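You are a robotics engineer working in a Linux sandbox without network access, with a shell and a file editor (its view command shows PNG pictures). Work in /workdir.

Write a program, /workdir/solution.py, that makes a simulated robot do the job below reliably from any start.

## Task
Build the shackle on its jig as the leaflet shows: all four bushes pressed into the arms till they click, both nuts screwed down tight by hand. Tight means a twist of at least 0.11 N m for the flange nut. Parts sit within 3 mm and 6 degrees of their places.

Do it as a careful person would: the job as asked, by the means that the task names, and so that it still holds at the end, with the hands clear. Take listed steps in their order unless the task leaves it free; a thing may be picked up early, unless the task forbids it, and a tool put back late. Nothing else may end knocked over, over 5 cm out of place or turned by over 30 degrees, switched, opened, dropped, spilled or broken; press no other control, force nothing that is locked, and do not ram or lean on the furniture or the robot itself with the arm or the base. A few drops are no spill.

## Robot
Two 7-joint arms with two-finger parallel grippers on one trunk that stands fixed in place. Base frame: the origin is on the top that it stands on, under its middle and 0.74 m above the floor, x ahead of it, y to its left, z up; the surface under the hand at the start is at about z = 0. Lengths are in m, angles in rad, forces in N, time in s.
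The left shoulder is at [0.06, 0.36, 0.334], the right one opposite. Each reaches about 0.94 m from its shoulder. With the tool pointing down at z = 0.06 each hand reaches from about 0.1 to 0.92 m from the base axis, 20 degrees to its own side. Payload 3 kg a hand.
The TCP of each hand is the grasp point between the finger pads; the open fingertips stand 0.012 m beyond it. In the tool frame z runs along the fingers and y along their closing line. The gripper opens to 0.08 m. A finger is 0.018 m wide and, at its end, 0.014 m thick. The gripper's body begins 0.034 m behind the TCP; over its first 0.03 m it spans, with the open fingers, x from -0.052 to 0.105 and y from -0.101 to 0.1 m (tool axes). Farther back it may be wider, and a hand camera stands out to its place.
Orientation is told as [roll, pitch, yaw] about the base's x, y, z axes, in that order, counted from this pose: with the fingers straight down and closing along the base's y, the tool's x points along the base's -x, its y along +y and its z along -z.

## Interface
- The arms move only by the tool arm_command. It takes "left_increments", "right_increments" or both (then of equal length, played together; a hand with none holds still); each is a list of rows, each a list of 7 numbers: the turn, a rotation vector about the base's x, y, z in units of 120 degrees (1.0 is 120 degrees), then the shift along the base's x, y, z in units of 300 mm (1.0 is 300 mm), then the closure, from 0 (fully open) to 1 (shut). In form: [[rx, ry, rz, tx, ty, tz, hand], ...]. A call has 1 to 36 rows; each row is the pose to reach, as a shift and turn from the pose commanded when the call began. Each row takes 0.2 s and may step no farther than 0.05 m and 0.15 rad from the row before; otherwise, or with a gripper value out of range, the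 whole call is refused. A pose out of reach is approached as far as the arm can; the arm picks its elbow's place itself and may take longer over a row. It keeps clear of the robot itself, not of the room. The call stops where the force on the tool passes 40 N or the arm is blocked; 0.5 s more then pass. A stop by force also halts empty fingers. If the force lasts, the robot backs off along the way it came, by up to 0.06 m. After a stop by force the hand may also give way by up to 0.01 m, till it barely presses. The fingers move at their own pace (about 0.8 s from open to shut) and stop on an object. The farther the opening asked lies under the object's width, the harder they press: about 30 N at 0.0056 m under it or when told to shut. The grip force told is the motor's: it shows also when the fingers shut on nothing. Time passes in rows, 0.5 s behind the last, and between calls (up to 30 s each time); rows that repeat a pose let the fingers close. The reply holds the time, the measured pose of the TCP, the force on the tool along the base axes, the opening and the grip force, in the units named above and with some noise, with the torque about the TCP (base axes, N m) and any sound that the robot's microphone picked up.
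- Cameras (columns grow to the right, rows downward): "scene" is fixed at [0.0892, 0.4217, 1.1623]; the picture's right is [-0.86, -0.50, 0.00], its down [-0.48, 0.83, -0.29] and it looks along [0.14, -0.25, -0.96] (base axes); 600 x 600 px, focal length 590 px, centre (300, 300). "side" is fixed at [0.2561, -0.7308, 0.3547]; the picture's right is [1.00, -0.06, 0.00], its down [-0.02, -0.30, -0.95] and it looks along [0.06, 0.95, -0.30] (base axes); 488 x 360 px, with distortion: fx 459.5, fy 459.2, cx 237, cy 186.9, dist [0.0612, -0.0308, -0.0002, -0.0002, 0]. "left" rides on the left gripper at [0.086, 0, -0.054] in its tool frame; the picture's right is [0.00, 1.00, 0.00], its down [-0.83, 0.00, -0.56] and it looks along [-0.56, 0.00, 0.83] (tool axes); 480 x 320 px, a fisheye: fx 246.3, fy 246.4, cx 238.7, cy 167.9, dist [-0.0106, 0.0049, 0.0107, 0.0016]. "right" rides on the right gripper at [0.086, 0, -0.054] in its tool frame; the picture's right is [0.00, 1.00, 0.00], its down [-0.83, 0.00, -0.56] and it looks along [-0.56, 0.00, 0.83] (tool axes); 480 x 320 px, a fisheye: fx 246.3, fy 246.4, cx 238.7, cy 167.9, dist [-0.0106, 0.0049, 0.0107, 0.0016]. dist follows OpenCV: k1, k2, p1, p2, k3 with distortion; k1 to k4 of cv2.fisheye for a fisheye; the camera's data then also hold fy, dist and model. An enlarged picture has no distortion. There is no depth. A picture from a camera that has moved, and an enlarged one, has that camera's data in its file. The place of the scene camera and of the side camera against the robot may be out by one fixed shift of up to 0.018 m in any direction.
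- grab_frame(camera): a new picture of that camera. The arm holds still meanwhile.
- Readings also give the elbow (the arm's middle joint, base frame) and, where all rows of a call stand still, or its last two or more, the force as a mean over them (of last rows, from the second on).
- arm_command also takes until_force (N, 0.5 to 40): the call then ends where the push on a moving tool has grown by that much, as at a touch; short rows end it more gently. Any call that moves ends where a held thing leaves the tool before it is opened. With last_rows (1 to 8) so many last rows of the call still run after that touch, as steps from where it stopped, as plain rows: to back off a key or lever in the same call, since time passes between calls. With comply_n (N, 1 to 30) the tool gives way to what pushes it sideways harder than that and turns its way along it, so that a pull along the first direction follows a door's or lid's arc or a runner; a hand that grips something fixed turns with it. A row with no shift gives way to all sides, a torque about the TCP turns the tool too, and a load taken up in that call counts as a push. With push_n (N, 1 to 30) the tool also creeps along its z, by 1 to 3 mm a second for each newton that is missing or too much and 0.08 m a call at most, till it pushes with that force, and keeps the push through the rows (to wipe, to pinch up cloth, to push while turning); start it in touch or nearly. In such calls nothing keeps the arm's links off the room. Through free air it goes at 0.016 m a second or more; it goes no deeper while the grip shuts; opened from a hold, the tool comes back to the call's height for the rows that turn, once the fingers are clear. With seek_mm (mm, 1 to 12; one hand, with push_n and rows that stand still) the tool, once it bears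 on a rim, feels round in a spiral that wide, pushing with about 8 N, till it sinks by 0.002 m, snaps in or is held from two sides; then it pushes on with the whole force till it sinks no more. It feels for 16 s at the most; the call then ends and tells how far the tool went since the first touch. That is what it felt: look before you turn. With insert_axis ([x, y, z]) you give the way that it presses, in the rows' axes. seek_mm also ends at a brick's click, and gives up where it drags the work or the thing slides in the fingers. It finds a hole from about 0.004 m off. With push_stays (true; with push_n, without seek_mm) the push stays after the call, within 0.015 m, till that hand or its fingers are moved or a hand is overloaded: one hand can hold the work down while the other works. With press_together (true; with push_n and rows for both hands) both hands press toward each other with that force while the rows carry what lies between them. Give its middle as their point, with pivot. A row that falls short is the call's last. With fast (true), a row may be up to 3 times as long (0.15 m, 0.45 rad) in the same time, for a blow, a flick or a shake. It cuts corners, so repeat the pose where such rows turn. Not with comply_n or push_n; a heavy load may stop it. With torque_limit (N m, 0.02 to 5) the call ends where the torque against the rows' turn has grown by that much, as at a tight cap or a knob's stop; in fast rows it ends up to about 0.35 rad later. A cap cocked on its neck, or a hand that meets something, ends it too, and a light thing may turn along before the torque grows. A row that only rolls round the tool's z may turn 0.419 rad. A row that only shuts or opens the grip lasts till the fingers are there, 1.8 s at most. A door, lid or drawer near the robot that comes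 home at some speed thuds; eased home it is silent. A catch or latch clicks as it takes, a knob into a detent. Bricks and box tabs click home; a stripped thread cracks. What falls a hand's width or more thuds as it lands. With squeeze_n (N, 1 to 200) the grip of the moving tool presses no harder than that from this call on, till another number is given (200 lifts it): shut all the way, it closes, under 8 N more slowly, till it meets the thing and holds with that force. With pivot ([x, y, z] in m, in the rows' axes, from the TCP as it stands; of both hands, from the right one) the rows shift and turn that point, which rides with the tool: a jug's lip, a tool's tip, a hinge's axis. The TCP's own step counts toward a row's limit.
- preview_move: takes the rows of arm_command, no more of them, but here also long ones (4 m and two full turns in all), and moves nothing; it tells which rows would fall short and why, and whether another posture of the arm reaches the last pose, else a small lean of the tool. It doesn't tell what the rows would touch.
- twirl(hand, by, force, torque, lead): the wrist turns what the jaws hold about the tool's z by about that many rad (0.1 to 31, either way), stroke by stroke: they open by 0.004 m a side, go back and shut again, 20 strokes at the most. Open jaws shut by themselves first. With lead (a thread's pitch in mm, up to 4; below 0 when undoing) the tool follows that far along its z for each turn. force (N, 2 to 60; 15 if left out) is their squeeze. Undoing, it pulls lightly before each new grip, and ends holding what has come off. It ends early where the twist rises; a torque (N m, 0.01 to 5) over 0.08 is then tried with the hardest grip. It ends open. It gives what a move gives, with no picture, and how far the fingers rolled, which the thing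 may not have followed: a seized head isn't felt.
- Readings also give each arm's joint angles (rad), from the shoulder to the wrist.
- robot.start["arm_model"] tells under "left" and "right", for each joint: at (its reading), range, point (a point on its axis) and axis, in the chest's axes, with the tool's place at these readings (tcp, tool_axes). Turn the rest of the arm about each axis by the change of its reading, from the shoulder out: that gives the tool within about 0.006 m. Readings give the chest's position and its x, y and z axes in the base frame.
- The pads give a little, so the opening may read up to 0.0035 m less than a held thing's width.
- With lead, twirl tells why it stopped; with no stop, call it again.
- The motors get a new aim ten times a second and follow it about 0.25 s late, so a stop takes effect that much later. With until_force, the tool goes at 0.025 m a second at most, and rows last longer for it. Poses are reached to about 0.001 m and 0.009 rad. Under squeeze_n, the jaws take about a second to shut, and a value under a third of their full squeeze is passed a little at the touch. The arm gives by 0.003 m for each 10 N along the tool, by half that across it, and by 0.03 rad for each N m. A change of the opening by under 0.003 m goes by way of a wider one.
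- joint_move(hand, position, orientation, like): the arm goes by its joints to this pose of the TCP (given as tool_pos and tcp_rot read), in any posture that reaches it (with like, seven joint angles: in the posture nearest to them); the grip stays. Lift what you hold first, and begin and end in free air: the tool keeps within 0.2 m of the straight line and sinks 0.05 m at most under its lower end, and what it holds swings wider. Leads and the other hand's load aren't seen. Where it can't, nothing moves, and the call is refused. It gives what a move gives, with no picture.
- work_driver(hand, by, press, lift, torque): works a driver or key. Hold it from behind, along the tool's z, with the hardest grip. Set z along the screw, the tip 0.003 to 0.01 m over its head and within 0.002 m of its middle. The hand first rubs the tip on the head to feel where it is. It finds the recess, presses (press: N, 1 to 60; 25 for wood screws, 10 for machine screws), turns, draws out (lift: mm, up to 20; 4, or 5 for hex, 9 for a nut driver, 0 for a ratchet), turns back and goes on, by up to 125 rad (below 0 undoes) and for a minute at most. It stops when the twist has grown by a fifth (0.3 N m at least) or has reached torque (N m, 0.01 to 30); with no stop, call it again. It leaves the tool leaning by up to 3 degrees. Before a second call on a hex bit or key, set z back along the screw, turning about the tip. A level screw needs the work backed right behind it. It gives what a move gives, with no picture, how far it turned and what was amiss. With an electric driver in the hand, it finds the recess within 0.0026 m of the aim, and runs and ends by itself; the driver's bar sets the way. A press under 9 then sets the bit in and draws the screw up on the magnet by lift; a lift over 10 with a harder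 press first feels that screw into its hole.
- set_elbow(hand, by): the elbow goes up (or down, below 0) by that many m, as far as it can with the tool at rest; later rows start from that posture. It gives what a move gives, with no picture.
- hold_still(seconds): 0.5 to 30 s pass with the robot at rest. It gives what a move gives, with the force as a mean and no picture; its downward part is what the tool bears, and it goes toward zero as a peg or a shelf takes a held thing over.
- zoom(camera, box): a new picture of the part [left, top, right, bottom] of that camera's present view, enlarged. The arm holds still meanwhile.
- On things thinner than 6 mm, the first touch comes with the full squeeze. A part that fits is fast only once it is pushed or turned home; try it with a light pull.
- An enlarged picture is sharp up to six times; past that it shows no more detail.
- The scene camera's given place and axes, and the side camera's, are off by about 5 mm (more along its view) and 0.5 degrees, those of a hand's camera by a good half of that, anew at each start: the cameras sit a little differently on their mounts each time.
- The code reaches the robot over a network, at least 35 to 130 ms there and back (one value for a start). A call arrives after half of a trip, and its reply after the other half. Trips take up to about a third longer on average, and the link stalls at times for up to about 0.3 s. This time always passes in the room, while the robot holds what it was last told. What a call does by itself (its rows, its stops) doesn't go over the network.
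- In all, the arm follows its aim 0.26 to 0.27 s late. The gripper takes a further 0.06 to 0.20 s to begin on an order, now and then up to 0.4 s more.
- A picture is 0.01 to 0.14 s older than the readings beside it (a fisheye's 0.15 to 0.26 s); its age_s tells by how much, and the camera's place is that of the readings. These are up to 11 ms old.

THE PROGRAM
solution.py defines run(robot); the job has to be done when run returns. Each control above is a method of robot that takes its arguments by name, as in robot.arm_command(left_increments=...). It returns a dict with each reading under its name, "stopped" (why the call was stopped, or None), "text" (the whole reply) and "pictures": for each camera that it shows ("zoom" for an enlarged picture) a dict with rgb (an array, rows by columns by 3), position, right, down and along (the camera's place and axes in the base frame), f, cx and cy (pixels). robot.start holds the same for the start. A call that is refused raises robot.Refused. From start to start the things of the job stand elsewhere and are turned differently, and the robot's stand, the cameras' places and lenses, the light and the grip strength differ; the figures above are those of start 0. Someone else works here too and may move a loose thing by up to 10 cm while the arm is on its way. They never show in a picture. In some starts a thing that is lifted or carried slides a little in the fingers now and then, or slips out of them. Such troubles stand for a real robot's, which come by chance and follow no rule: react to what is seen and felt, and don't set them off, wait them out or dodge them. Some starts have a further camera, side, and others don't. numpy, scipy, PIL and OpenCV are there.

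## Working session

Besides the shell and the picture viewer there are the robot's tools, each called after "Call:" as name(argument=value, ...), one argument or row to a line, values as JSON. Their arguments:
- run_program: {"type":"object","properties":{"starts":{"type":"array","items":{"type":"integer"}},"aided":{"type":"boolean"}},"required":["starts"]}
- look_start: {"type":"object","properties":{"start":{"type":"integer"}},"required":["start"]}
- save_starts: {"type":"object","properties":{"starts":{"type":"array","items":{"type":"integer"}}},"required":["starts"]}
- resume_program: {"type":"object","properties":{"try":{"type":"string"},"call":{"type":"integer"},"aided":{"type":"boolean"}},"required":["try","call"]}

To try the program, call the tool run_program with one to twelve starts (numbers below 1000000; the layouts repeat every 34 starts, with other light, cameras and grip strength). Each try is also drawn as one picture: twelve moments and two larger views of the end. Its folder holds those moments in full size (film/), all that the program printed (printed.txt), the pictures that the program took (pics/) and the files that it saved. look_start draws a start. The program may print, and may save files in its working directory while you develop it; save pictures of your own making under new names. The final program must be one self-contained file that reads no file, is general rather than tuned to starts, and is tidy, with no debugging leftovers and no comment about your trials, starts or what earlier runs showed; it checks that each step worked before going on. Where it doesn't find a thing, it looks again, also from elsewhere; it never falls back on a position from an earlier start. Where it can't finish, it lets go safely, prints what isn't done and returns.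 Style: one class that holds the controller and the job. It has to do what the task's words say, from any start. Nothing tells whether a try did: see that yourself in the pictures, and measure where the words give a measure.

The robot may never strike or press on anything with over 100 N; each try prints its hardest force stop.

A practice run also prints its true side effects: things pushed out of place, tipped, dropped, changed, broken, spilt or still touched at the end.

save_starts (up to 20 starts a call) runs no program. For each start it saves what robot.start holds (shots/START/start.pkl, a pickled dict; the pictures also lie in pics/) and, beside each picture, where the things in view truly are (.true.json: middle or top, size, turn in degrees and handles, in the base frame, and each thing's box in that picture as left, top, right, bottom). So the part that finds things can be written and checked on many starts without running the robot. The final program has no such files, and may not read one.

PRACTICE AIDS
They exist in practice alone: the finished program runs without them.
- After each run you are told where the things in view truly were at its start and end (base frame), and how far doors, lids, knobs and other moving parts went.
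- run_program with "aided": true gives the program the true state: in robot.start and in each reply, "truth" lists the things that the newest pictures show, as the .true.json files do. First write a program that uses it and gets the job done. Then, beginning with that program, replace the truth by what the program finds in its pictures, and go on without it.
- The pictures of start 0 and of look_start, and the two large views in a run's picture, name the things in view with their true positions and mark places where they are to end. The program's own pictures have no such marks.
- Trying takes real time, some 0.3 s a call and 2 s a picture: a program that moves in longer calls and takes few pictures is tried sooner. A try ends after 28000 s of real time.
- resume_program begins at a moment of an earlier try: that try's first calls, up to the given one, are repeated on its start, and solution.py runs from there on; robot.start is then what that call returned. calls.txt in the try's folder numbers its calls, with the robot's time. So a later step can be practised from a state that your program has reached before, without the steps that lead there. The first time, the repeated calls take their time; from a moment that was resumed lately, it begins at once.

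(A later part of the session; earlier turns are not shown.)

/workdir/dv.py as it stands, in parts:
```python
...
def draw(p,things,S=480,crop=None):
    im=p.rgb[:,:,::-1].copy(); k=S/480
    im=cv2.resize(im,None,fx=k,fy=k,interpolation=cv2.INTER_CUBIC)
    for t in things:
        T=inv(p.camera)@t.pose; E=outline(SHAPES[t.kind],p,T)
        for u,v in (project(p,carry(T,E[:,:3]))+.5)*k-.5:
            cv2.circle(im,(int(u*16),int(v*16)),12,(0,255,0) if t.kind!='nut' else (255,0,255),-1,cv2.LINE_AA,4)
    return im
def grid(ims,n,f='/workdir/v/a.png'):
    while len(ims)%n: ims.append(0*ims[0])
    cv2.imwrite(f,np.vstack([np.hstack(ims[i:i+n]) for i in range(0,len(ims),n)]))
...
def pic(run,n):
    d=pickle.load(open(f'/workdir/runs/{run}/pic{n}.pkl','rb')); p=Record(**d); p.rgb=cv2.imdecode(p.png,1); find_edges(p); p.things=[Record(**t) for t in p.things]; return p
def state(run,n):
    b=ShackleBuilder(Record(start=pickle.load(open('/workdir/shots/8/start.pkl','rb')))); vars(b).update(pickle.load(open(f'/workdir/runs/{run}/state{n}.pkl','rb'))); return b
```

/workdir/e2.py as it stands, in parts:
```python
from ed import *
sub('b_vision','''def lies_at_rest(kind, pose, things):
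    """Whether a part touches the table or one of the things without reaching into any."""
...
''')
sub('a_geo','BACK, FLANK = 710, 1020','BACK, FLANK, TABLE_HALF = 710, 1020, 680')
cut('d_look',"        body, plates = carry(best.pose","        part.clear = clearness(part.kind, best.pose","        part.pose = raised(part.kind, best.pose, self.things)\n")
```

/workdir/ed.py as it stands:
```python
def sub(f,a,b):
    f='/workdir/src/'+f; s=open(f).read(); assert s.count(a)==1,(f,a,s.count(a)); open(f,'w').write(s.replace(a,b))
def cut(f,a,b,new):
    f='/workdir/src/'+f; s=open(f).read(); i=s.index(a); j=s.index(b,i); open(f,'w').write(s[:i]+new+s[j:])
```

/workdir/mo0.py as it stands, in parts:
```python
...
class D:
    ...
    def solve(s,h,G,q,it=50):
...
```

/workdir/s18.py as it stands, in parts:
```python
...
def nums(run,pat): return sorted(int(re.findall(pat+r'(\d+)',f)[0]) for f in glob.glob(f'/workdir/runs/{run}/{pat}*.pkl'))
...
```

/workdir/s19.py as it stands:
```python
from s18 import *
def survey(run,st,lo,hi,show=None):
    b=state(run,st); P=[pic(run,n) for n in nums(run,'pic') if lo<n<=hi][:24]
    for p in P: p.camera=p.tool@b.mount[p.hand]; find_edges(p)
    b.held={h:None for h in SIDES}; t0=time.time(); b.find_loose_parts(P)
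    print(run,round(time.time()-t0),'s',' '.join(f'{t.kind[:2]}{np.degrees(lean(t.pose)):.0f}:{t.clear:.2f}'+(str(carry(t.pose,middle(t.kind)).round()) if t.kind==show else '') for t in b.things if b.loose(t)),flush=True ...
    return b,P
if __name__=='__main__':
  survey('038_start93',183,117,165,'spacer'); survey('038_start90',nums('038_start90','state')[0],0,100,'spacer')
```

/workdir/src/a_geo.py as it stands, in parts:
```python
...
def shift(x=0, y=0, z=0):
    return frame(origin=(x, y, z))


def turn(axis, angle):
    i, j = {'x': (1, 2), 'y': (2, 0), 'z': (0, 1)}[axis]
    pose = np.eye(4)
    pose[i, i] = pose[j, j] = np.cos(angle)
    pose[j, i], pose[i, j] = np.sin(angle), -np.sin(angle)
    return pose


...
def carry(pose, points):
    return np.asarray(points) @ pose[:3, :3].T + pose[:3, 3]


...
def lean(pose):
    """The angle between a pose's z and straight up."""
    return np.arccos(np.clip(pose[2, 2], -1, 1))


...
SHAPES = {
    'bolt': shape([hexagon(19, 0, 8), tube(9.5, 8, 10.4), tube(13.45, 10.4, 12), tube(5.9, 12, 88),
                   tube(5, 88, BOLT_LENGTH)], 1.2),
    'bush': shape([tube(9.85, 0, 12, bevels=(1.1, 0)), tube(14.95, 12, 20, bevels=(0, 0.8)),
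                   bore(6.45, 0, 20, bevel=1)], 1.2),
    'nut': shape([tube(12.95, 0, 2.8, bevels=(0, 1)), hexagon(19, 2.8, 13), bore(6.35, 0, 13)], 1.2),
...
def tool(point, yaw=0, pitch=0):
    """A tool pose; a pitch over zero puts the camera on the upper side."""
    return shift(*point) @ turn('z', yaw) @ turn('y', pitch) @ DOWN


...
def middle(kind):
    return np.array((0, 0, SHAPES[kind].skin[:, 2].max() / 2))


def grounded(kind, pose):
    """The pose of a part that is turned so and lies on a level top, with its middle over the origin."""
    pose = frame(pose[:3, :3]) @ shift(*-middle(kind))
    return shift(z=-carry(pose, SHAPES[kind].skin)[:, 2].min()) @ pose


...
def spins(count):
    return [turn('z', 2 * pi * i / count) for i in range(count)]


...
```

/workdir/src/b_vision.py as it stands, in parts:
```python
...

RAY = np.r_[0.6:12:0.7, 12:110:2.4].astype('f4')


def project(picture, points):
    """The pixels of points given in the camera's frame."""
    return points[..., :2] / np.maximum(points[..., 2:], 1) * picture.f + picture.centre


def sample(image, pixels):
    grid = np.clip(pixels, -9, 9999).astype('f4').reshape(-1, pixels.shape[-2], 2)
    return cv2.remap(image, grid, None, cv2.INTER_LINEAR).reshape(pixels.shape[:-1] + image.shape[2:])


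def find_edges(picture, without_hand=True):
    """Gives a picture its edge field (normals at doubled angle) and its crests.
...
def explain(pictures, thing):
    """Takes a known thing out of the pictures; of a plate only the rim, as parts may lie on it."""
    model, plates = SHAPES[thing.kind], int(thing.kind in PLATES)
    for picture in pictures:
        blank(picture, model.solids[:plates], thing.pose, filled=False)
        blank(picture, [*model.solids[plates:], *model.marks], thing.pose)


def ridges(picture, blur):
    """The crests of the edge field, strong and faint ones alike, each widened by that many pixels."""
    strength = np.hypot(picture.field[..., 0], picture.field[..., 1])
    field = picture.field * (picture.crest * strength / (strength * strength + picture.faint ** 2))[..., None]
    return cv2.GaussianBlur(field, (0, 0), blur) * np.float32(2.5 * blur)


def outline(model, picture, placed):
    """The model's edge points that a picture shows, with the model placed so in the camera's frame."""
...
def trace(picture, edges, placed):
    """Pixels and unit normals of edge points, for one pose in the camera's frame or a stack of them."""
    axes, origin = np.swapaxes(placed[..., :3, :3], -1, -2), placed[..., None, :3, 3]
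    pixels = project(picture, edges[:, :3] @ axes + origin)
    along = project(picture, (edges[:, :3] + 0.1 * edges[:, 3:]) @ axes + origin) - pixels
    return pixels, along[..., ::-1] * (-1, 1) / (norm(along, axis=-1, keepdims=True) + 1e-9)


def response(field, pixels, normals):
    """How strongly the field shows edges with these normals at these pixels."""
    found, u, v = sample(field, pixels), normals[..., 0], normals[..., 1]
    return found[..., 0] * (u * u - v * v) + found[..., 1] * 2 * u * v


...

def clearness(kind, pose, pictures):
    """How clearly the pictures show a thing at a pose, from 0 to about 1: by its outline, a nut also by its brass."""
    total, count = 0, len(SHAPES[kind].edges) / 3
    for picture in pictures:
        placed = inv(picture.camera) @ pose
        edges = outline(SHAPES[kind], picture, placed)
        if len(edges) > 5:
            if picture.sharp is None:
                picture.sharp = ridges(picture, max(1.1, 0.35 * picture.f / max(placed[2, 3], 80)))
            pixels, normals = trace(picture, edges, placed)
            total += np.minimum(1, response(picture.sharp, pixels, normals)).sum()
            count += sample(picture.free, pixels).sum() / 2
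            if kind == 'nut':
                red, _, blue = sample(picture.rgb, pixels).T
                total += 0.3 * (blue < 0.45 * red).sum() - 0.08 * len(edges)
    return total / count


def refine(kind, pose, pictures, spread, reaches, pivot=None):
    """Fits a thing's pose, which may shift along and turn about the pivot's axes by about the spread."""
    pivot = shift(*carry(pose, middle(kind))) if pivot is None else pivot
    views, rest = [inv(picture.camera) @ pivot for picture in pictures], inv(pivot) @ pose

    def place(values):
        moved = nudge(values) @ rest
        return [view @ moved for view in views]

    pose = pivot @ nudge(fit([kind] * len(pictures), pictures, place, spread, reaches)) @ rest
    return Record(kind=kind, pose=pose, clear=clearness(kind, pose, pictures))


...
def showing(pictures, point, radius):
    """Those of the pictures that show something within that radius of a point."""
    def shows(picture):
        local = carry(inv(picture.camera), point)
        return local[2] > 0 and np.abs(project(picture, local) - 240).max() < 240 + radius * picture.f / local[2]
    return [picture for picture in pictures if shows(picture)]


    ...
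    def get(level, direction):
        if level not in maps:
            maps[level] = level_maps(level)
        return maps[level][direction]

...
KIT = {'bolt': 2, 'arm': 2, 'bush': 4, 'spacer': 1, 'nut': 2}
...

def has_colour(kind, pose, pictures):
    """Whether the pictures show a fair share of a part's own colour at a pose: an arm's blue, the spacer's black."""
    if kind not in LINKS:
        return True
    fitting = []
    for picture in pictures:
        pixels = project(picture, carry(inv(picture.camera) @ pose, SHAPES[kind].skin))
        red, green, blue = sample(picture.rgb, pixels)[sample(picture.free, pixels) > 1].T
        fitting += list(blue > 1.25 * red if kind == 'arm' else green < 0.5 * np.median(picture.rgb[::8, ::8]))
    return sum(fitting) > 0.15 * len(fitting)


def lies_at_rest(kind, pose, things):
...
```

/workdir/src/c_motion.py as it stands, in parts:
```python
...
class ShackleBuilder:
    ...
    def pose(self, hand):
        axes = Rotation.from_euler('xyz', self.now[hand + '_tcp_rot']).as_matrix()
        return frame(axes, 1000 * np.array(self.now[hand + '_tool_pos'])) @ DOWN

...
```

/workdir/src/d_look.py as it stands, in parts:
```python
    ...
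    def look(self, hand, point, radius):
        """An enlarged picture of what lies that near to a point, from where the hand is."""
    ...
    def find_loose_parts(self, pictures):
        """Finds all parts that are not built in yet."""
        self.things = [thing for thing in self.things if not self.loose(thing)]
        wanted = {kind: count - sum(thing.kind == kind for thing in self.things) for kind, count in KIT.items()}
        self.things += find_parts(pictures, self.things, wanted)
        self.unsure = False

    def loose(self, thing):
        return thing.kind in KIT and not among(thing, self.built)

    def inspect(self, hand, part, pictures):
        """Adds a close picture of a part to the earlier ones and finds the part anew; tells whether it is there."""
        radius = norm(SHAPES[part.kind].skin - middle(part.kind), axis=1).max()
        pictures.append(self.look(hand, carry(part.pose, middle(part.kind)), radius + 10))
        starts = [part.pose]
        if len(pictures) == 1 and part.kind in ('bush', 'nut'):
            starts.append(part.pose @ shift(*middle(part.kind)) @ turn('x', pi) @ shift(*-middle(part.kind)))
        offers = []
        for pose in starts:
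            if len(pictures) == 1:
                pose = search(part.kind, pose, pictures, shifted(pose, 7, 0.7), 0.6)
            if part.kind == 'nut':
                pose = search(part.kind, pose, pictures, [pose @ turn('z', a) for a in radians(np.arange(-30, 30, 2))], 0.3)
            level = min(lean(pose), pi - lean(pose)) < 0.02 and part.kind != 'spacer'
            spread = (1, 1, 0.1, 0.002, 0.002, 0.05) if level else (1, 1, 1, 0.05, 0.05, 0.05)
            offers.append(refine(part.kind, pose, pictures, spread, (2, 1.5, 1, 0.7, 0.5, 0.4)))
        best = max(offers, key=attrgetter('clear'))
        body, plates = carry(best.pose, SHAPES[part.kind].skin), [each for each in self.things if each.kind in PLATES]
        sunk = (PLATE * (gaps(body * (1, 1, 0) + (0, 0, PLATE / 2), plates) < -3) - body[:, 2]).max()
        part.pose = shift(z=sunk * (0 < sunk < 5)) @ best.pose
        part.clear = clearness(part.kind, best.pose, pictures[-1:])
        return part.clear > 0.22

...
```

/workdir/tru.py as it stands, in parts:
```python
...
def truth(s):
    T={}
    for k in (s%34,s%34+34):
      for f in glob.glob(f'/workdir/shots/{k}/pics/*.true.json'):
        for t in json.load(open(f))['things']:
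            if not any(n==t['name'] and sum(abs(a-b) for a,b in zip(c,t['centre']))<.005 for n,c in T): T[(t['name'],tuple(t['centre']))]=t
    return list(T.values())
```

```bash
cd /workdir && grep -n -B12 -A3 "TROUBLE" runs/038_start75/log.txt | cut -c1-200 | head -150
```

```text
1-#97 t123 c5.1 calibrate [300.16  99.98   0.  ] lean0.0 yaw90.0 [-1.   -2.28  2.19] [ 0.1  0.  -0.4] [-0.9   0.01  1.96] [-0.1 -0.1 -0. ]
2-#97 t123 c11.3 find_loose_parts ji0:0.70 le63:0.49 sp0:0.47 bo0:0.47 sp1:0.63 ar0:0.60 ar0:0.57 nu0:0.58 bu0:0.58 bu0:0.57 bu0:0.53 bo0:0.53 bu0:0.52 nu112:0.44 bo94:0.33
3-checkpoint 97
4-#97 t123 c2.1 plan_pick left w19 tilt0 rel0 cost1.14
5-#101 t148 c0.2 inspect nut [286.23  11.37  12.  ] lean0.0 yaw39.9 d[-0.4  0.5  0. ] clear0.61
6-#101 t148 c1.0 plan_pick left w19 tilt0 rel0 cost0.31
7-#105 t153 c0.1 inspect nut [286.26  11.34  12.01] lean0.0 yaw41.3 d[ 0.03 -0.03  0.01] clear0.60
8-#105 t153 c1.0 plan_pick left w19 tilt0 rel0 cost0.30
9-#109 t158 c0.0 take nut True 18.7
10-#112 t165 c0.9 put_down [449.   51.9]
11:#112 TROUBLE the nut has slipped out of the fingers
12-#158 t202 c12.5 find_loose_parts ji0:0.70 le63:0.49 sp0:0.47 bo0:0.47 sp1:0.62 ar0:0.60 ar0:0.50 bu0:0.57 bu0:0.56 bu0:0.55 bo0:0.55 bu0:0.51 nu43:0.40 bo95:0.38 nu115:0.35
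13-#158 t202 c0.7 plan_pick right w12 tilt0 rel0 cost1.61
14-#165 t228 c0.1 inspect bolt [257.16 219.72   0.01] lean0.0 yaw22.4 d[-0.13  0.4   0.01] clear0.45
--
88-#330 plan_pick failed
89-#330 plan_pick failed
90-#330 t506 c44.8 plan_slide right [460.68 -74.38  35.9 ] lean0.0 yaw-157.5 open0 pushedFalse way [ 0. 45.]
91-#337 t553 c0.2 inspect spacer [460.9  -73.89   0.03] lean0.0 yaw101.9 d[0.01 0.47 0.13] clear0.48
92-#390 t616 c10.3 find_loose_parts ji0:0.70 le63:0.49 sp0:0.47 bo0:0.47 ar0:0.39 bu0:0.51 bu0:0.44 bo0:0.48 bo0:0.18 sp1:0.63 ar0:0.60 bu0:0.59 bu0:0.53 nu110:0.48 nu110:0.47
93-#390 t616 c60.5 slide 
94-#390 t616 c1.0 plan_pick right w8.1 tilt1 rel0 cost2.05
95-#394 t635 c0.2 inspect spacer [460.78 -32.24   0.52] lean0.5 yaw101.9 d[-0.28 -0.37  0.43] clear0.45
96-#394 t635 c0.8 plan_pick right w8.1 tilt0 rel0 cost1.26
97-#398 t639 c0.2 inspect spacer [460.45 -32.33   0.75] lean1.1 yaw101.9 d[-0.11 -0.02  0.23] clear0.38
98-#398 t639 c1.4 plan_pick right w8.1 tilt1 rel0 cost1.54
99-#402 t645 c0.0 take spacer True 7.7
100:#403 TROUBLE the spacer has slipped out of the fingers
101-#454 t698 c8.8 find_loose_parts ji0:0.70 le63:0.49 sp0:0.47 bo0:0.47 ar0:0.39 bu0:0.51 bu0:0.44 bo0:0.48 bo0:0.18 sp1:0.62 ar0:0.58 bu0:0.58 bu0:0.54 nu106:0.46 nu112:0.42
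102-#454 t698 c0.5 plan_pick right w8.1 tilt1 rel0 cost1.79
103-#459 t715 c0.2 inspect spacer [460.65 -29.08   0.16] lean0.2 yaw102.2 d[-0.02  0.55  0.37] clear0.45
--
172-#637 t1035 c0.5 check_grip [ 0.49  0.03 -0.07] [-0.  -0.1 -0. ] clear0.54
173-rim 0.1342758913224884
174-peck [0 0 0] -2.5 [-0.03  0.  ] [ 0.2  0.6 -0.1]
175-down [-0.03  0.   11.13] [ 0.2  0.6 -0.1] False
176-#644 t1045 c0.0 put_on 
177-checkpoint 644
178-twirl [-0.08 -0.47  5.3 ] 17.802 
179-twirl [-0.55  0.55  1.9 ] 33.51 
180-twirl [-0.09  0.28  0.7 ] 37.593999999999994 the twist at the wrist rose to the torque asked for
181-checkpoint 655
182-#655 t1211 c8.8 plan_pick right w26 tilt22 rel90 cost2.53
183-#662 t1237 c0.3 inspect nut [521.89 115.9   11.97] lean67.7 yaw38.9 d[-0.55  6.96  2.68] clear0.08
184:#662 TROUBLE the nut is not where it was
185-#711 t1290 c5.7 find_loose_parts ji0:0.70 le63:0.49 sp0:0.47 bo0:0.47 ar0:0.39 bu0:0.51 bu0:0.44 bo0:0.48 bo0:0.18 sp0:0.33 ar0:0.37 bu0:0.46 bu0:0.45 nu0:0.54 nu116:0.45
186-#711 t1290 c7.1 plan_pick left w26 tilt16 rel100 cost2.63
187-#718 t1319 c0.3 inspect nut [524.11 -31.75  11.66] lean64.2 yaw-1.4 d[ 4.91 -4.15  2.86] clear0.11
188:#718 TROUBLE the nut is not where it was
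189-#762 t1356 c6.9 find_loose_parts ji0:0.70 le63:0.49 sp0:0.47 bo0:0.47 ar0:0.39 bu0:0.51 bu0:0.44 bo0:0.48 bo0:0.18 sp0:0.33 ar0:0.37 bu0:0.46 bu0:0.45 nu0:0.54 nu109:0.44
190-#762 t1356 c8.0 plan_pick right w26 tilt19 rel90 cost2.58
191-#768 t1383 c0.3 inspect nut [520.91  30.23  12.25] lean71.2 yaw5.1 d[-1.19 -4.03  2.56] clear0.04
192:#768 TROUBLE the nut is not where it was
193-#816 t1435 c4.9 find_loose_parts ji0:0.70 le63:0.49 sp0:0.47 bo0:0.47 ar0:0.39 bu0:0.51 bu0:0.44 bo0:0.48 bo0:0.18 sp0:0.33 ar0:0.37 bu0:0.46 bu0:0.45 nu0:0.54 nu111:0.48
194-#816 t1435 c7.1 plan_pick left w26 tilt21 rel90 cost2.50
195-#823 t1462 c0.3 inspect nut [518.4  -73.91  12.03] lean68.5 yaw-30.7 d[-0.62  3.45  2.86] clear0.03
196:#823 TROUBLE the nut is not where it was
197-#867 t1509 c7.5 find_loose_parts ji0:0.70 le63:0.49 sp0:0.47 bo0:0.47 ar0:0.39 bu0:0.51 bu0:0.44 bo0:0.48 bo0:0.18 sp0:0.33 ar0:0.37 bu0:0.46 bu0:0.45 nu0:0.54 nu46:0.33
198-#867 plan_pick failed
199-#867 t1509 c7.4 plan_pick left w19 tilt37 rel10 cost6.72
--
215-#928 t1641 c4.6 plan_pick left w19 tilt43 rel80 cost2.55
216-#932 t1652 c0.2 inspect nut [243.26 358.06   8.01] lean38.2 yaw157.7 d[0.07 0.31 0.02] clear0.65
217-#932 t1652 c4.9 plan_pick left w19 tilt43 rel80 cost2.54
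218-#936 t1662 c0.0 take nut True 18.7
219-#944 t1680 c0.4 check_grip [-2.35  0.09  2.95] [-0.  -0.7 -0. ] clear0.54
220-#948 t1686 c2.6 put_down [436.9  48.6]
221-#948 t1686 c2.6 plan_pick left w19 tilt19 rel20 cost1.54
222-#953 t1701 c0.3 inspect nut [463.92  59.23   8.  ] lean37.7 yaw-26.9 d[-2.1  -0.82  0.03] clear0.37
223-#953 t1701 c1.6 plan_pick left w19 tilt18 rel20 cost0.72
224-#957 t1707 c0.2 inspect nut [464.01  59.23   7.86] lean37.6 yaw-31.9 d[ 0.07 -0.01 -0.13] clear0.35
225-#957 t1707 c2.2 plan_pick left w19 tilt18 rel20 cost0.71
226-#962 t1716 c0.0 take nut False 28.8
227:#963 TROUBLE the fingers did not get the nut
228-#1007 t1764 c3.1 find_loose_parts ji0:0.70 le63:0.49 sp0:0.47 bo0:0.47 ar0:0.39 bu0:0.51 bu0:0.44 bo0:0.48 bo0:0.18 sp0:0.33 ar0:0.37 bu0:0.46 bu0:0.45 nu0:0.54 nu0:0.66
229-#1007 t1764 c1.0 plan_pick right w19 tilt0 rel0 cost1.01
230-#1011 t1776 c0.2 inspect nut [459.77  60.65   0.  ] lean0.0 yaw25.3 d[0.  0.4 0. ] clear0.68
```

```bash
cd /workdir && sed -i "s/sub('b_vision'/sub('b_vision.py'/; s/sub('a_geo'/sub('a_geo.py'/; s/cut('d_look'/cut('d_look.py'/" e2.py && python e2.py && python s19.py; ls runs/038_start75/ | grep pic | sed 's/pic//; s/.pkl//' | sort -n | tr '\n' ' ' | cut -c900-1500; cat sh.py;  python sh.py 400 4 038_start75:662 718 768 823 928 932 953 957
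```

```text
038_start93 51 s ar0:0.61 ar0:0.61 nu180:0.66 nu0:0.64 bu0:0.62 bu0:0.62 bu0:0.56 bu0:0.56 bo0:0.50 bo0:0.46 sp87:0.46[ 281. -158.   24.]
038_start90 12 s sp1:0.66[ 312. -515.   24.] ar0:0.60 ar0:0.59 nu0:0.67 nu0:0.61 bu0:0.60 bu0:0.59 bu0:0.59 bo0:0.56 bu0:0.54 bo0:0.43
5 836 837 841 842 843 844 850 851 852 853 857 858 859 860 864 865 866 867 871 882 883 884 885 889 890 891 892 896 897 898 899 906 907 908 909 913 914 915 916 921 922 923 924 928 932 944 953 957 967 968 969 970 974 975 976 977 981 982 983 984 990 991 992 993 997 998 999 1000 1004 1005 1006 1007 1011 1015 1027 
# sh.py run:n[r] ...  (r = raw, no overlay)
from dv import *
ims=[]; S=int(sys.argv[1]); cols=int(sys.argv[2])
for a in sys.argv[3:]:
    if ':' in a: run,a=a.split(':')
    p=pic(run,a.rstrip('r')); im=draw(p,[] if a[-1]=='r' else [t for t in p.things if t.kind in KIT or t.kind=='jig'],S); cv2.putText(im,a,(3,14),0,.5,(0,0,255)); ims.append(im)
grid(ims,cols)
```

View /workdir/v/a.png

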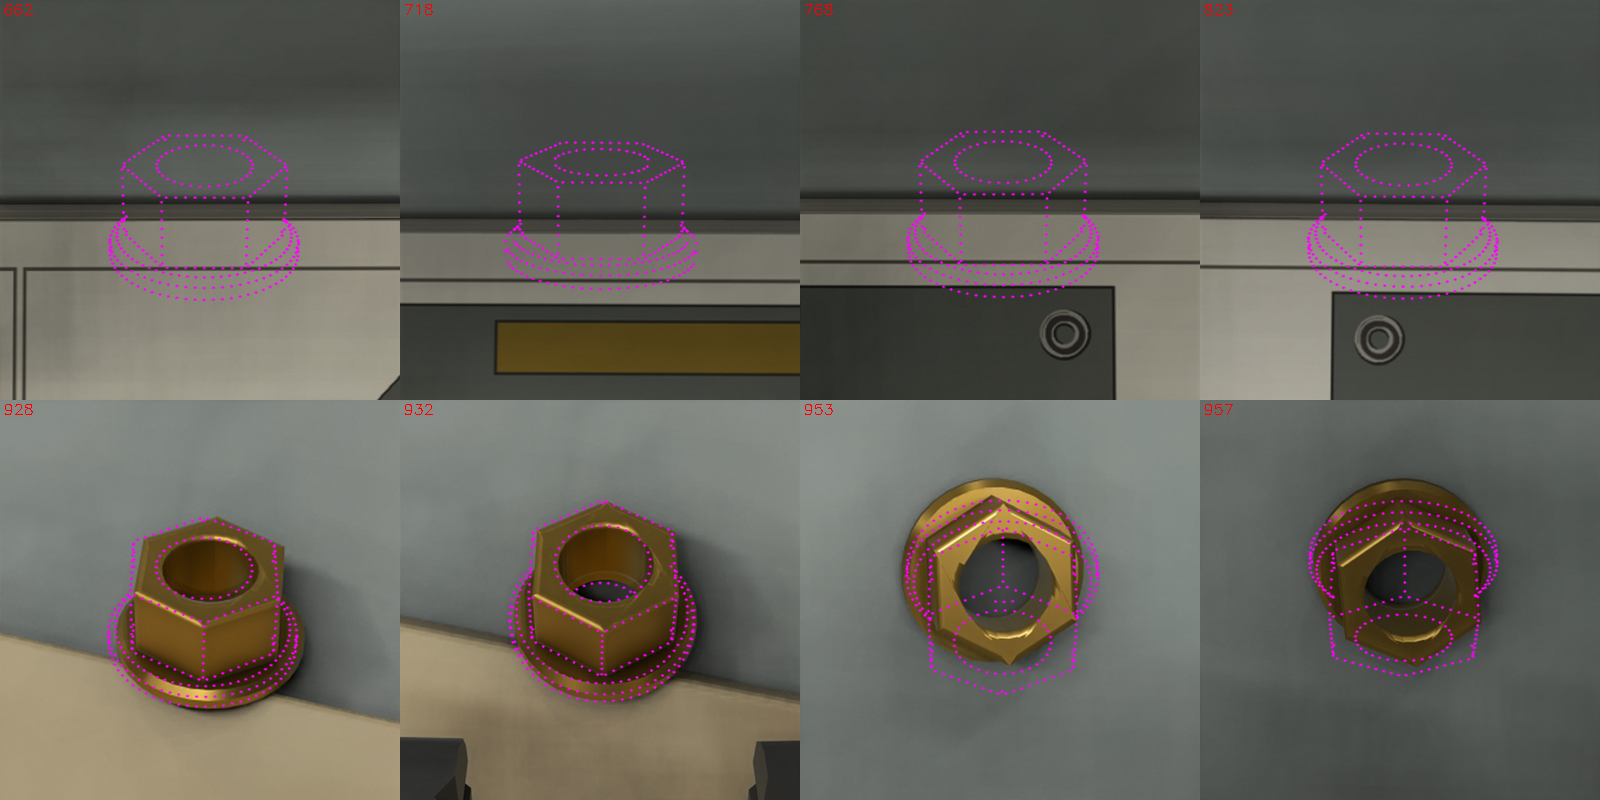

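```bash
cd /workdir && cat > s22.py <<'E'
from s18 import *
run='038_start75'
b=state(run,655); P=[pic(run,n) for n in nums(run,'pic') if 662<n<=711][:24]
ims=[]
T=pic(run,718).things; nut=[t for t in T if t.kind=='nut' and t.pose[0,3]>500][0]
for c,th in ((carry(nut.pose,middle('nut')),[nut]),(np.array((243,358,8)),[])):
  for p in showing(P,c,-5)[:4]:
    u,v=project(p,carry(inv(p.camera),c)).astype(int)
    im=draw(p,th,480*4); im=np.pad(im,((400,400),(400,400),(0,0))); ims.append(im[v*4+400-200:v*4+400+200,u*4+400-200:u*4+400+200])
grid(ims,4)
E
python s22.py
```

```text
(no output)
```

View /workdir/v/a.png

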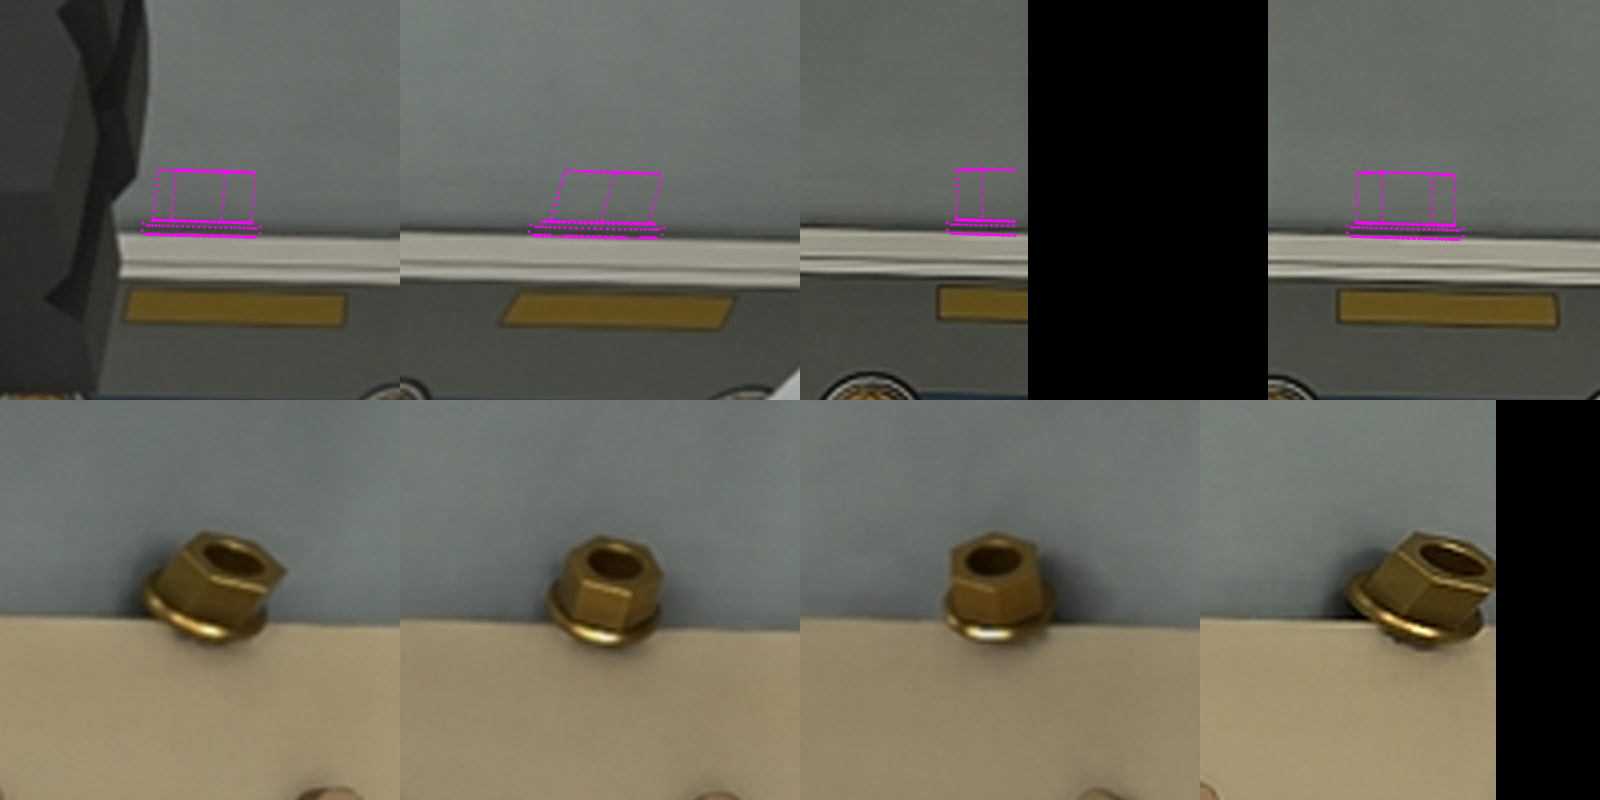

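```bash
cd /workdir && cat > s23.py <<'E'
from s18 import *
def stats(kind,pose,pictures):
    tot=w=0; cnt=0
    for picture in pictures:
        placed = inv(picture.camera) @ pose
        edges = outline(SHAPES[kind], picture, placed)
        if len(edges) > 5:
            if picture.sharp is None: picture.sharp = ridges(picture, max(1.1, 0.35 * picture.f / max(placed[2, 3], 80)))
            pixels, normals = trace(picture, edges, placed)
            s=np.minimum(1, response(picture.sharp, pixels, normals))
            k=4*np.eye(2)
            weak=np.linalg.eigvals(np.linalg.solve(normals.T@normals+k, normals.T@(s[:,None]*normals)+k*s.mean())).real.min()
            tot+=s.sum(); w+=weak*len(s); cnt+=len(s)
    return tot/max(cnt,1), w/max(tot,1e-6)
R={}
for run in sorted(os.listdir('runs')):
    if run[:3] not in('037','038') or not nums(run,'state'): continue
    b=state(run,nums(run,'state')[0]); P=[pic(run,n) for n in nums(run,'pic')[:24]]
    for p in P: p.camera=p.tool@b.mount[p.hand]; find_edges(p)
    for t in b.things:
        if t.kind not in KIT: explain(P,t)
    tr=[1000*np.array(t['centre']) for t in truth(int(run.split('start')[1]))]
    for t in b.things:
        if t.kind in KIT:
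            c=carry(t.pose,middle(t.kind)); ok=min(norm(c-x) for x in tr)<9
            m,w=stats(t.kind,t.pose,showing(P,c,25))
            R.setdefault((t.kind,round(np.degrees(lean(t.pose))/30)*30,ok),[]).append((m,w))
for k in sorted(R): a=np.array(R[k]); print(k,len(a),'mean',a[:,0].min().round(2),a[:,0].max().round(2),'weak',np.sort(a[:,1])[:5], a[:,1].max().round(2))
E
python s23.py
```

```text
('arm', 0, np.True_) 38 mean 0.54 0.7 weak [0.89 0.91 0.91 0.92 0.92] 0.96
('bolt', 0, np.True_) 35 mean 0.39 0.73 weak [0.71 0.76 0.84 0.88 0.88] 0.96
('bolt', 90, np.True_) 3 mean 0.33 0.46 weak [0.74 0.8  0.86] 0.86
('bush', 0, np.True_) 71 mean 0.47 0.74 weak [0.73 0.78 0.85 0.85 0.86] 0.98
('bush', 60, np.True_) 1 mean 0.58 0.58 weak [0.82] 0.82
('bush', 90, np.True_) 1 mean 0.54 0.54 weak [0.73] 0.73
('bush', 180, np.True_) 3 mean 0.58 0.69 weak [0.88 0.95 0.95] 0.95
('nut', 0, np.True_) 34 mean 0.32 0.73 weak [0.84 0.87 0.89 0.9  0.91] 0.97
('nut', 30, np.True_) 1 mean 0.34 0.34 weak [0.87] 0.87
('nut', 120, np.False_) 1 mean 0.61 0.61 weak [-0.2] -0.2
('nut', 180, np.True_) 2 mean 0.68 0.7 weak [0.93 0.95] 0.95
('spacer', 0, np.True_) 18 mean 0.61 0.73 weak [0.82 0.85 0.88 0.91 0.91] 0.97
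('spacer', 90, np.False_) 1 mean 0.34 0.34 weak [0.08] 0.08
```

```bash
cd /workdir && cat > e2.py <<'E'
from ed import *
cut('b_vision.py','def clearness(','def refine(','''def clearness(kind, pose, pictures):
    """How clearly the pictures show a thing at a pose, from 0 to about 1: by its outline, a nut also by its brass.

    The outline must be borne out in all directions, so that one straight edge does not pass for a part.
    """
    total, count = 0, len(SHAPES[kind].edges) / 3
    for picture in pictures:
        placed = inv(picture.camera) @ pose
        edges = outline(SHAPES[kind], picture, placed)
        if len(edges) > 5:
            if picture.sharp is None:
                picture.sharp = ridges(picture, max(1.1, 0.35 * picture.f / max(placed[2, 3], 80)))
            pixels, normals = trace(picture, edges, placed)
            support, shares = np.minimum(1, response(picture.sharp, pixels, normals)), (normals @ COMPASS) ** 2
            weakest = ((support @ shares + 4 * support.mean()) / (shares.sum(0) + 4)).min()
            total += len(edges) * min(support.mean(), 1.5 * weakest)
            count += sample(picture.free, pixels).sum() / 2
            if kind == 'nut':
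                red, _, blue = sample(picture.rgb, pixels).T
                total += 0.3 * (blue < 0.45 * red).sum() - 0.08 * len(edges)
    return total / count


''')
sub('b_vision.py',"RAY = np.r_[0.6:12:0.7, 12:110:2.4].astype('f4')\n","RAY = np.r_[0.6:12:0.7, 12:110:2.4].astype('f4')\nCOMPASS = np.array([spin[:2, 0] for spin in spins(24)[:12]]).T\n")
cut('b_vision.py','def has_colour(','def raised(','''def has_colour(kind, pose, pictures):
    """Whether the pictures show a fair share of a part's own colour at a pose, if it is blue, black or of brass."""
    fitting = []
    for picture in showing(pictures, carry(pose, middle(kind)), 25):
        pixels = project(picture, carry(inv(picture.camera) @ pose, SHAPES[kind].skin))
        red, green, blue = sample(picture.rgb, pixels)[sample(picture.free, pixels) > 1].T
        own = {'arm': blue > 1.25 * red, 'spacer': green < 0.5 * np.median(picture.rgb[::8, ::8]), 'nut': blue < 0.55 * red}
        fitting += list(own.get(kind, red >= 0))
    return sum(fitting) > 0.15 * len(fitting)


''')
sub('d_look.py','''            starts.append(part.pose @ shift(*middle(part.kind)) @ turn('x', pi) @ shift(*-middle(part.kind)))
''','''            starts.append(part.pose @ shift(*middle(part.kind)) @ turn('x', pi) @ shift(*-middle(part.kind)))
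            lowest = carry(part.pose, SHAPES[part.kind].skin)[:, 2].min()
            starts += [shift(*centre[:2], lowest) @ grounded(part.kind, turn('x', angle))
                       for angle in (0, pi) if abs(part.pose[2, 2]) < 0.99]
''')
sub('d_look.py','''        pictures.append(self.look(hand, carry(part.pose, middle(part.kind)), radius + 10))
        starts = [part.pose]
''','''        centre, starts = carry(part.pose, middle(part.kind)), [part.pose]
        pictures.append(self.look(hand, centre, radius + 10))
''')
E
python e2.py; cat > s24.py <<'E'
from s19 import *
import sys
for run in sys.argv[1:]:
    b=state(run,nums(run,'state')[0]); P=[pic(run,n) for n in nums(run,'pic')[:24]]
    for p in P: p.camera=p.tool@b.mount[p.hand]; find_edges(p)
    t0=time.time(); b.find_loose_parts(P)
    tr=[1000*np.array(t['centre']) for t in truth(int(run.split('start')[1]))]
    L=[t for t in b.things if b.loose(t)]
    err=[min(norm(carry(t.pose,middle(t.kind))-x) for x in tr) for t in L]
    print(run,round(time.time()-t0),'s',len(L),'maxerr',round(max(err),1),'minclear',[f'{t.kind}{np.degrees(lean(t.pose)):.0f}:{t.clear:.2f}' for t in sorted(L,key=lambda t:t.clear)[:2]],flush=True)
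E
(python s24.py $(ls runs | grep -E '^037') > /tmp/a.txt &  python s24.py $(ls runs | grep -E '^038') > /tmp/b.txt; wait); cat /tmp/a.txt /tmp/b.txt
```

```text
037_start49 28 s 11 maxerr 0.7 minclear ['bolt0:0.35', 'bolt0:0.47']
037_start53 17 s 11 maxerr 1.2 minclear ['bush88:0.43', 'arm0:0.56']
037_start69 12 s 11 maxerr 0.9 minclear ['bolt0:0.49', 'bolt0:0.50']
037_start70 13 s 11 maxerr 1.3 minclear ['nut0:0.48', 'bolt0:0.52']
037_start71 16 s 11 maxerr 1.1 minclear ['bush66:0.50', 'bolt0:0.51']
037_start84 10 s 11 maxerr 4.8 minclear ['nut0:0.39', 'bush0:0.45']
037_start85 9 s 11 maxerr 1.2 minclear ['bolt0:0.54', 'bolt0:0.57']
037_start86 9 s 11 maxerr 1.0 minclear ['bush0:0.52', 'bolt0:0.53']
037_start88 29 s 11 maxerr 0.9 minclear ['bolt97:0.29', 'bush0:0.53']
038_start100 13 s 11 maxerr 0.8 minclear ['bolt95:0.40', 'bolt0:0.50']
038_start101 12 s 11 maxerr 1.2 minclear ['bolt0:0.52', 'arm0:0.52']
038_start75 35 s 11 maxerr 1.3 minclear ['bolt94:0.33', 'nut44:0.39']
038_start89 13 s 11 maxerr 0.9 minclear ['bolt0:0.50', 'bolt0:0.51']
038_start90 10 s 11 maxerr 1.3 minclear ['bolt0:0.42', 'bush0:0.54']
038_start92 11 s 11 maxerr 1.1 minclear ['bolt0:0.43', 'nut0:0.51']
038_start93 10 s 11 maxerr 1.0 minclear ['bolt0:0.50', 'bush0:0.54']
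038_start94 11 s 11 maxerr 1.0 minclear ['bolt0:0.44', 'bolt0:0.51']
038_start97 13 s 11 maxerr 0.9 minclear ['nut45:0.47', 'bush0:0.48']
038_start99 10 s 11 maxerr 1.1 minclear ['bolt0:0.45', 'bush0:0.53']Traceback (most recent call last):
  File "/workdir/s24.py", line 4, in <module>
    b=state(run,nums(run,'state')[0]); P=[pic(run,n) for n in nums(run,'pic')[:24]]
                ~~~~~~~~~~~~~~~~~^^^
IndexError: list index out of range
```

```bash
cd /workdir; grep -n -B14 -A3 "TROUBLE" runs/038_start97/log.txt | cut -c1-170 | head -60; grep -n -i "40 N\|force stop\|passed" runs/038_start97/texts.txt | cut -c1-400 | head
```

```text
27-peck [ 0.    0.   -0.86] 4.1 [0.19 0.01] [-0.3 -3.   1.1]
28-peck [0 0 0] 3.9 [-0.01 -0.18] [ 2.2 -1.3  1.3]
29-peck [0 0 0] 4.0 [-0.11 -0.02] [-0.6  0.   0.7]
30-peck [0.9 0.  0. ] 4.0 [ 1.12 -0.74] [ 0.4 -0.3 -0.3]
31-peck [-0.73  0.53  0.  ] 4.2 [ 0.64 -0.74] [3.1 1.  0.5]
32-peck [ 0.28 -0.86  0.  ] 4.1 [-0.07 -0.7 ] [ 3.6 -0.3  0.6]
33-peck [0.28 0.86 0.  ] 4.2 [-0.29  0.01] [ 3.7 -1.4  1.5]
34-peck [-0.73 -0.53  0.  ] 4.4 [-1.47 -0.02] [3.6 1.6 1.5]
35-peck [1.8 0.  0. ] 4.0 [-0.15 -0.51] [1.5 0.  0. ]
36-peck [-1.46  1.06  0.  ] 4.3 [-1.38 -0.3 ] [ 2.9 -0.7  0.9]
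37-peck [ 0.56 -1.71  0.  ] 3.9 [ 0.77 -1.83] [1.1 0.9 1.7]
38-peck [0.56 1.71 0.  ] 4.1 [ 0.76 -1.12] [1.6 0.8 1. ]
39-peck [-1.46 -1.06  0.  ] 4.3 [-0.99 -0.79] [3.1 2.  0.6]
40-#183 t260 c0.4 put_on 
41:#183 TROUBLE the bolt does not go on
42-checkpoint 183
43-#187 t265 c0.5 check_grip [-3.14 -0.2  12.26] [-0.5  5.9 -3. ] clear0.47
44-#192 t270 c0.5 check_grip [-0.12 -0.02  0.07] [-0.   0.1  0. ] clear0.45
--
65-#239 t335 c0.3 plan_pick right w22.1 tilt0 rel0 cost0.65
66-#243 t340 c0.1 inspect arm [ 444.26 -146.1    20.04] lean0.0 yaw93.3 d[-0.21  0.02  0.04] clear0.47
67-#243 t340 c0.3 plan_pick right w22.1 tilt0 rel0 cost0.65
68-#251 t348 c0.0 take arm True 22.8
69-checkpoint 252
70-#257 t356 c0.3 check_grip [-0.13  0.13  0.17] [0.  0.1 0. ] clear0.39
71-peck [0 0 0] -6.5 [0.44 0.66] [-0.6 -0.6  0.3]
72-down [ 0.54  0.09 -0.06] [ 0.4 -0.5  0.9] False
73-#263 t367 c0.0 put_on 
74-checkpoint 265
75-#265 t370 c2.3 plan_pick left w30 tilt20 rel20 cost1.44
76-#272 t388 c0.2 inspect bush [307.88 498.37  12.  ] lean0.0 yaw0.1 d[0.37 0.39 0.  ] clear0.56
77-#272 t388 c0.9 plan_pick left w30 tilt20 rel20 cost0.58
78-#276 t392 c0.1 inspect bush [307.89 498.37  12.  ] lean0.0 yaw0.1 d[0. 0. 0.] clear-0.05
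79:#276 TROUBLE the bush is not where it was
80-#322 t428 c11.1 find_loose_parts ji0:0.46 le63:0.38 bo0:0.47 sp0:0.49 ar0:0.39 bo0:0.45 bo0:0.46 sp2:0.63 ar0:0.57 nu0:0.67 bu0:0.62 bu0:0.61 bu0:0.61 bu0:0.53 nu44:0.
81-#322 t428 c1.1 plan_pick left w30 tilt0 rel0 cost1.69
82-#329 t456 c0.2 inspect bush [ 280.17 -235.63   12.  ] lean0.0 yaw-0.1 d[ 0.44 -0.28  0.  ] clear0.52
--
180-down [ 0.2   0.25 11.19] [-0.4 -1.   0.6] False
181-#604 t877 c0.0 put_on 
182-checkpoint 604
183-twirl [0.07 0.03 6.8 ] 17.279 
184-twirl [0.47 1.03 1.8 ] 32.987 
185-twirl [-0.   0.6 -0.1] 37.682 the twist at the wrist rose to the torque asked for
186-checkpoint 615
187-#615 t1048 c3.7 plan_pick left w19 tilt13 rel40 cost2.32
188-#623 t1070 c0.3 inspect nut [251.7  -95.37   9.27] lean45.3 yaw162.1 d[-0.12 -0.01  0.31] clear0.76
189-#623 t1070 c2.8 plan_pick left w19 tilt11 rel40 cost1.54
190-#628 t1078 c0.2 inspect nut [251.93 -95.38   9.27] lean45.7 yaw163.3 d[ 0.2  -0.02 -0.03] clear0.82
191-#628 t1078 c2.9 plan_pick left w19 tilt12 rel40 cost1.55
192-#632 t1085 c0.0 take nut True 18.6
193-#635 t1093 c3.4 put_down [359.2 -25.2]
194:#635 TROUBLE the nut has slipped out of the fingers
195-#680 t1128 c3.1 find_loose_parts ji0:0.46 le63:0.38 bo0:0.47 sp0:0.49 ar0:0.39 bo0:0.45 bo0:0.46 sp0:0.35 ar0:0.33 nu0:0.56 bu0:0.51 bu0:0.50 bu0:0.49 bu0:0.45 nu0:0.
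196-#680 t1128 c1.4 plan_pick right w19 tilt0 rel0 cost1.14
197-#687 t1148 c0.3 inspect nut [397.35 -92.61  12.  ] lean0.0 yaw28.8 d[ 0.87 -0.3   0.  ] clear0.74
84:128 arm_command {'left_increments': 4} 177.5 left [300.3  44.8  91.5] [-1.1, 0.1, 0.0] 0.0111 stopped in row 4 (left hand): the force on the tool passed its limit at 40 N (the readings are from after the stop); the commanded pose is now the measured one
```

```bash
cd /workdir && grep -n -B7 -A1 "TROUBLE" runs/038_start100/log.txt | cut -c1-170 | head -50; echo; grep -n -B5 -A1 "TROUBLE" runs/038_start101/log.txt | cut -c1-170 | head -40
```

```text
45-checkpoint 218
46-#218 t358 c2.1 plan_pick right w30 tilt20 rel20 cost1.60
47-#222 t366 c0.2 inspect bush [ 328.96 -494.65    0.  ] lean0.0 yaw0.2 d[0.32 0.19 0.  ] clear0.58
48-#222 t366 c0.7 plan_pick right w30 tilt20 rel20 cost0.76
49-#226 t371 c0.1 inspect bush [ 328.94 -494.63    0.01] lean0.0 yaw0.2 d[-0.02  0.02  0.  ] clear0.54
50-#226 t371 c0.7 plan_pick right w30 tilt20 rel20 cost0.75
51-#231 t378 c0.0 take bush False 39.9
52:#232 TROUBLE the fingers did not get the bush
53-#282 t429 c8.3 find_loose_parts ji0:0.71 le63:0.54 sp0:0.50 bo0:0.50 ar0:0.39 bo0:0.47 bo0:0.48 sp2:0.62 ar0:0.57 nu0:0.66 bu0:0.62 bu0:0.60 bu0:0.59 nu0:0.58 bu0:0.53
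--
119-checkpoint 442
120-#442 t730 c3.2 plan_pick right w30 tilt50 rel50 cost3.43
121-#448 t747 c0.2 inspect bush [ 184.01 -402.03    0.  ] lean0.0 yaw0.0 d[-0.19  0.09  0.  ] clear0.59
122-#448 t747 c1.8 plan_pick right w30 tilt50 rel50 cost2.60
123-#452 t752 c0.1 inspect bush [ 183.99 -402.04    0.  ] lean0.0 yaw0.0 d[-0.02 -0.01  0.  ] clear0.59
124-#452 t752 c1.8 plan_pick right w30 tilt50 rel50 cost2.60
125-#459 t763 c0.0 take bush False 39.9
126:#460 TROUBLE the fingers did not get the bush
127-#507 t808 c4.1 find_loose_parts ji0:0.71 le63:0.54 sp0:0.50 bo0:0.50 ar0:0.39 bo0:0.47 bo0:0.48 sp0:0.34 ar0:0.36 bu0:0.49 bu0:0.48 bu0:0.49 nu0:0.59 nu0:0.58 bu0:0.5

6-#96 t134 c0.6 plan_pick left w12 tilt0 rel0 cost0.16
7-#100 t139 c0.1 inspect bolt [346.08  14.07   0.01] lean0.1 yaw17.9 d[-0.02  0.07  0.  ] clear0.35
8-#100 t139 c0.5 plan_pick left w12 tilt0 rel0 cost0.17
9-#104 t144 c0.0 take bolt True 11.2
10-checkpoint 105
11:#107 TROUBLE the bolt has slipped out of the fingers
12-#151 t190 c10.4 find_loose_parts ji0:0.69 le63:0.49 sp0:0.54 bo0:0.21 sp2:0.62 ar0:0.56 ar0:0.55 nu0:0.74 nu0:0.73 bu0:0.60 bu0:0.60 bu0:0.55 bo0:0.51 bu0:0.51 bo94:0.
--
15-#158 t216 c0.5 plan_pick left w12 tilt0 rel0 cost0.17
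16-#162 t222 c0.2 inspect bolt [472.83 -53.88   0.  ] lean0.0 yaw17.3 d[ 0.02 -0.03  0.  ] clear0.42
17-#162 t222 c0.6 plan_pick left w12 tilt0 rel0 cost0.16
18-#166 t227 c0.0 take bolt True 11.3
19-checkpoint 167
20:#207 TROUBLE the left hand finds no way
21-checkpoint 207
22:#247 TROUBLE the left hand finds no way
23-checkpoint 247
--
28-#289 t277 c0.1 put_on 
29-#294 t282 c0.1 inspect bolt [ 300.23 -154.72   12.  ] lean0.0 yaw150.0 d[0.21 0.22 0.  ] clear0.40
30-checkpoint 294
31-#294 t282 c4.3 plan_pick right w12 tilt4 rel90 cost1.98
32-#300 t302 c0.2 inspect bolt [ 455.13 -102.95   14.17] lean94.1 yaw-20.0 d[-0.51  1.52  0.6 ] clear0.19
33:#300 TROUBLE the bolt is not where it was
34-#347 t346 c10.4 find_loose_parts ji0:0.69 le63:0.49 sp0:0.54 bo0:0.21 bo0:0.43 ar0:0.61 sp0:0.59 ar0:0.56 nu0:0.67 nu0:0.61 bu0:0.60 bu0:0.58 bu0:0.53 bu0:0.53 bo96:0.
```

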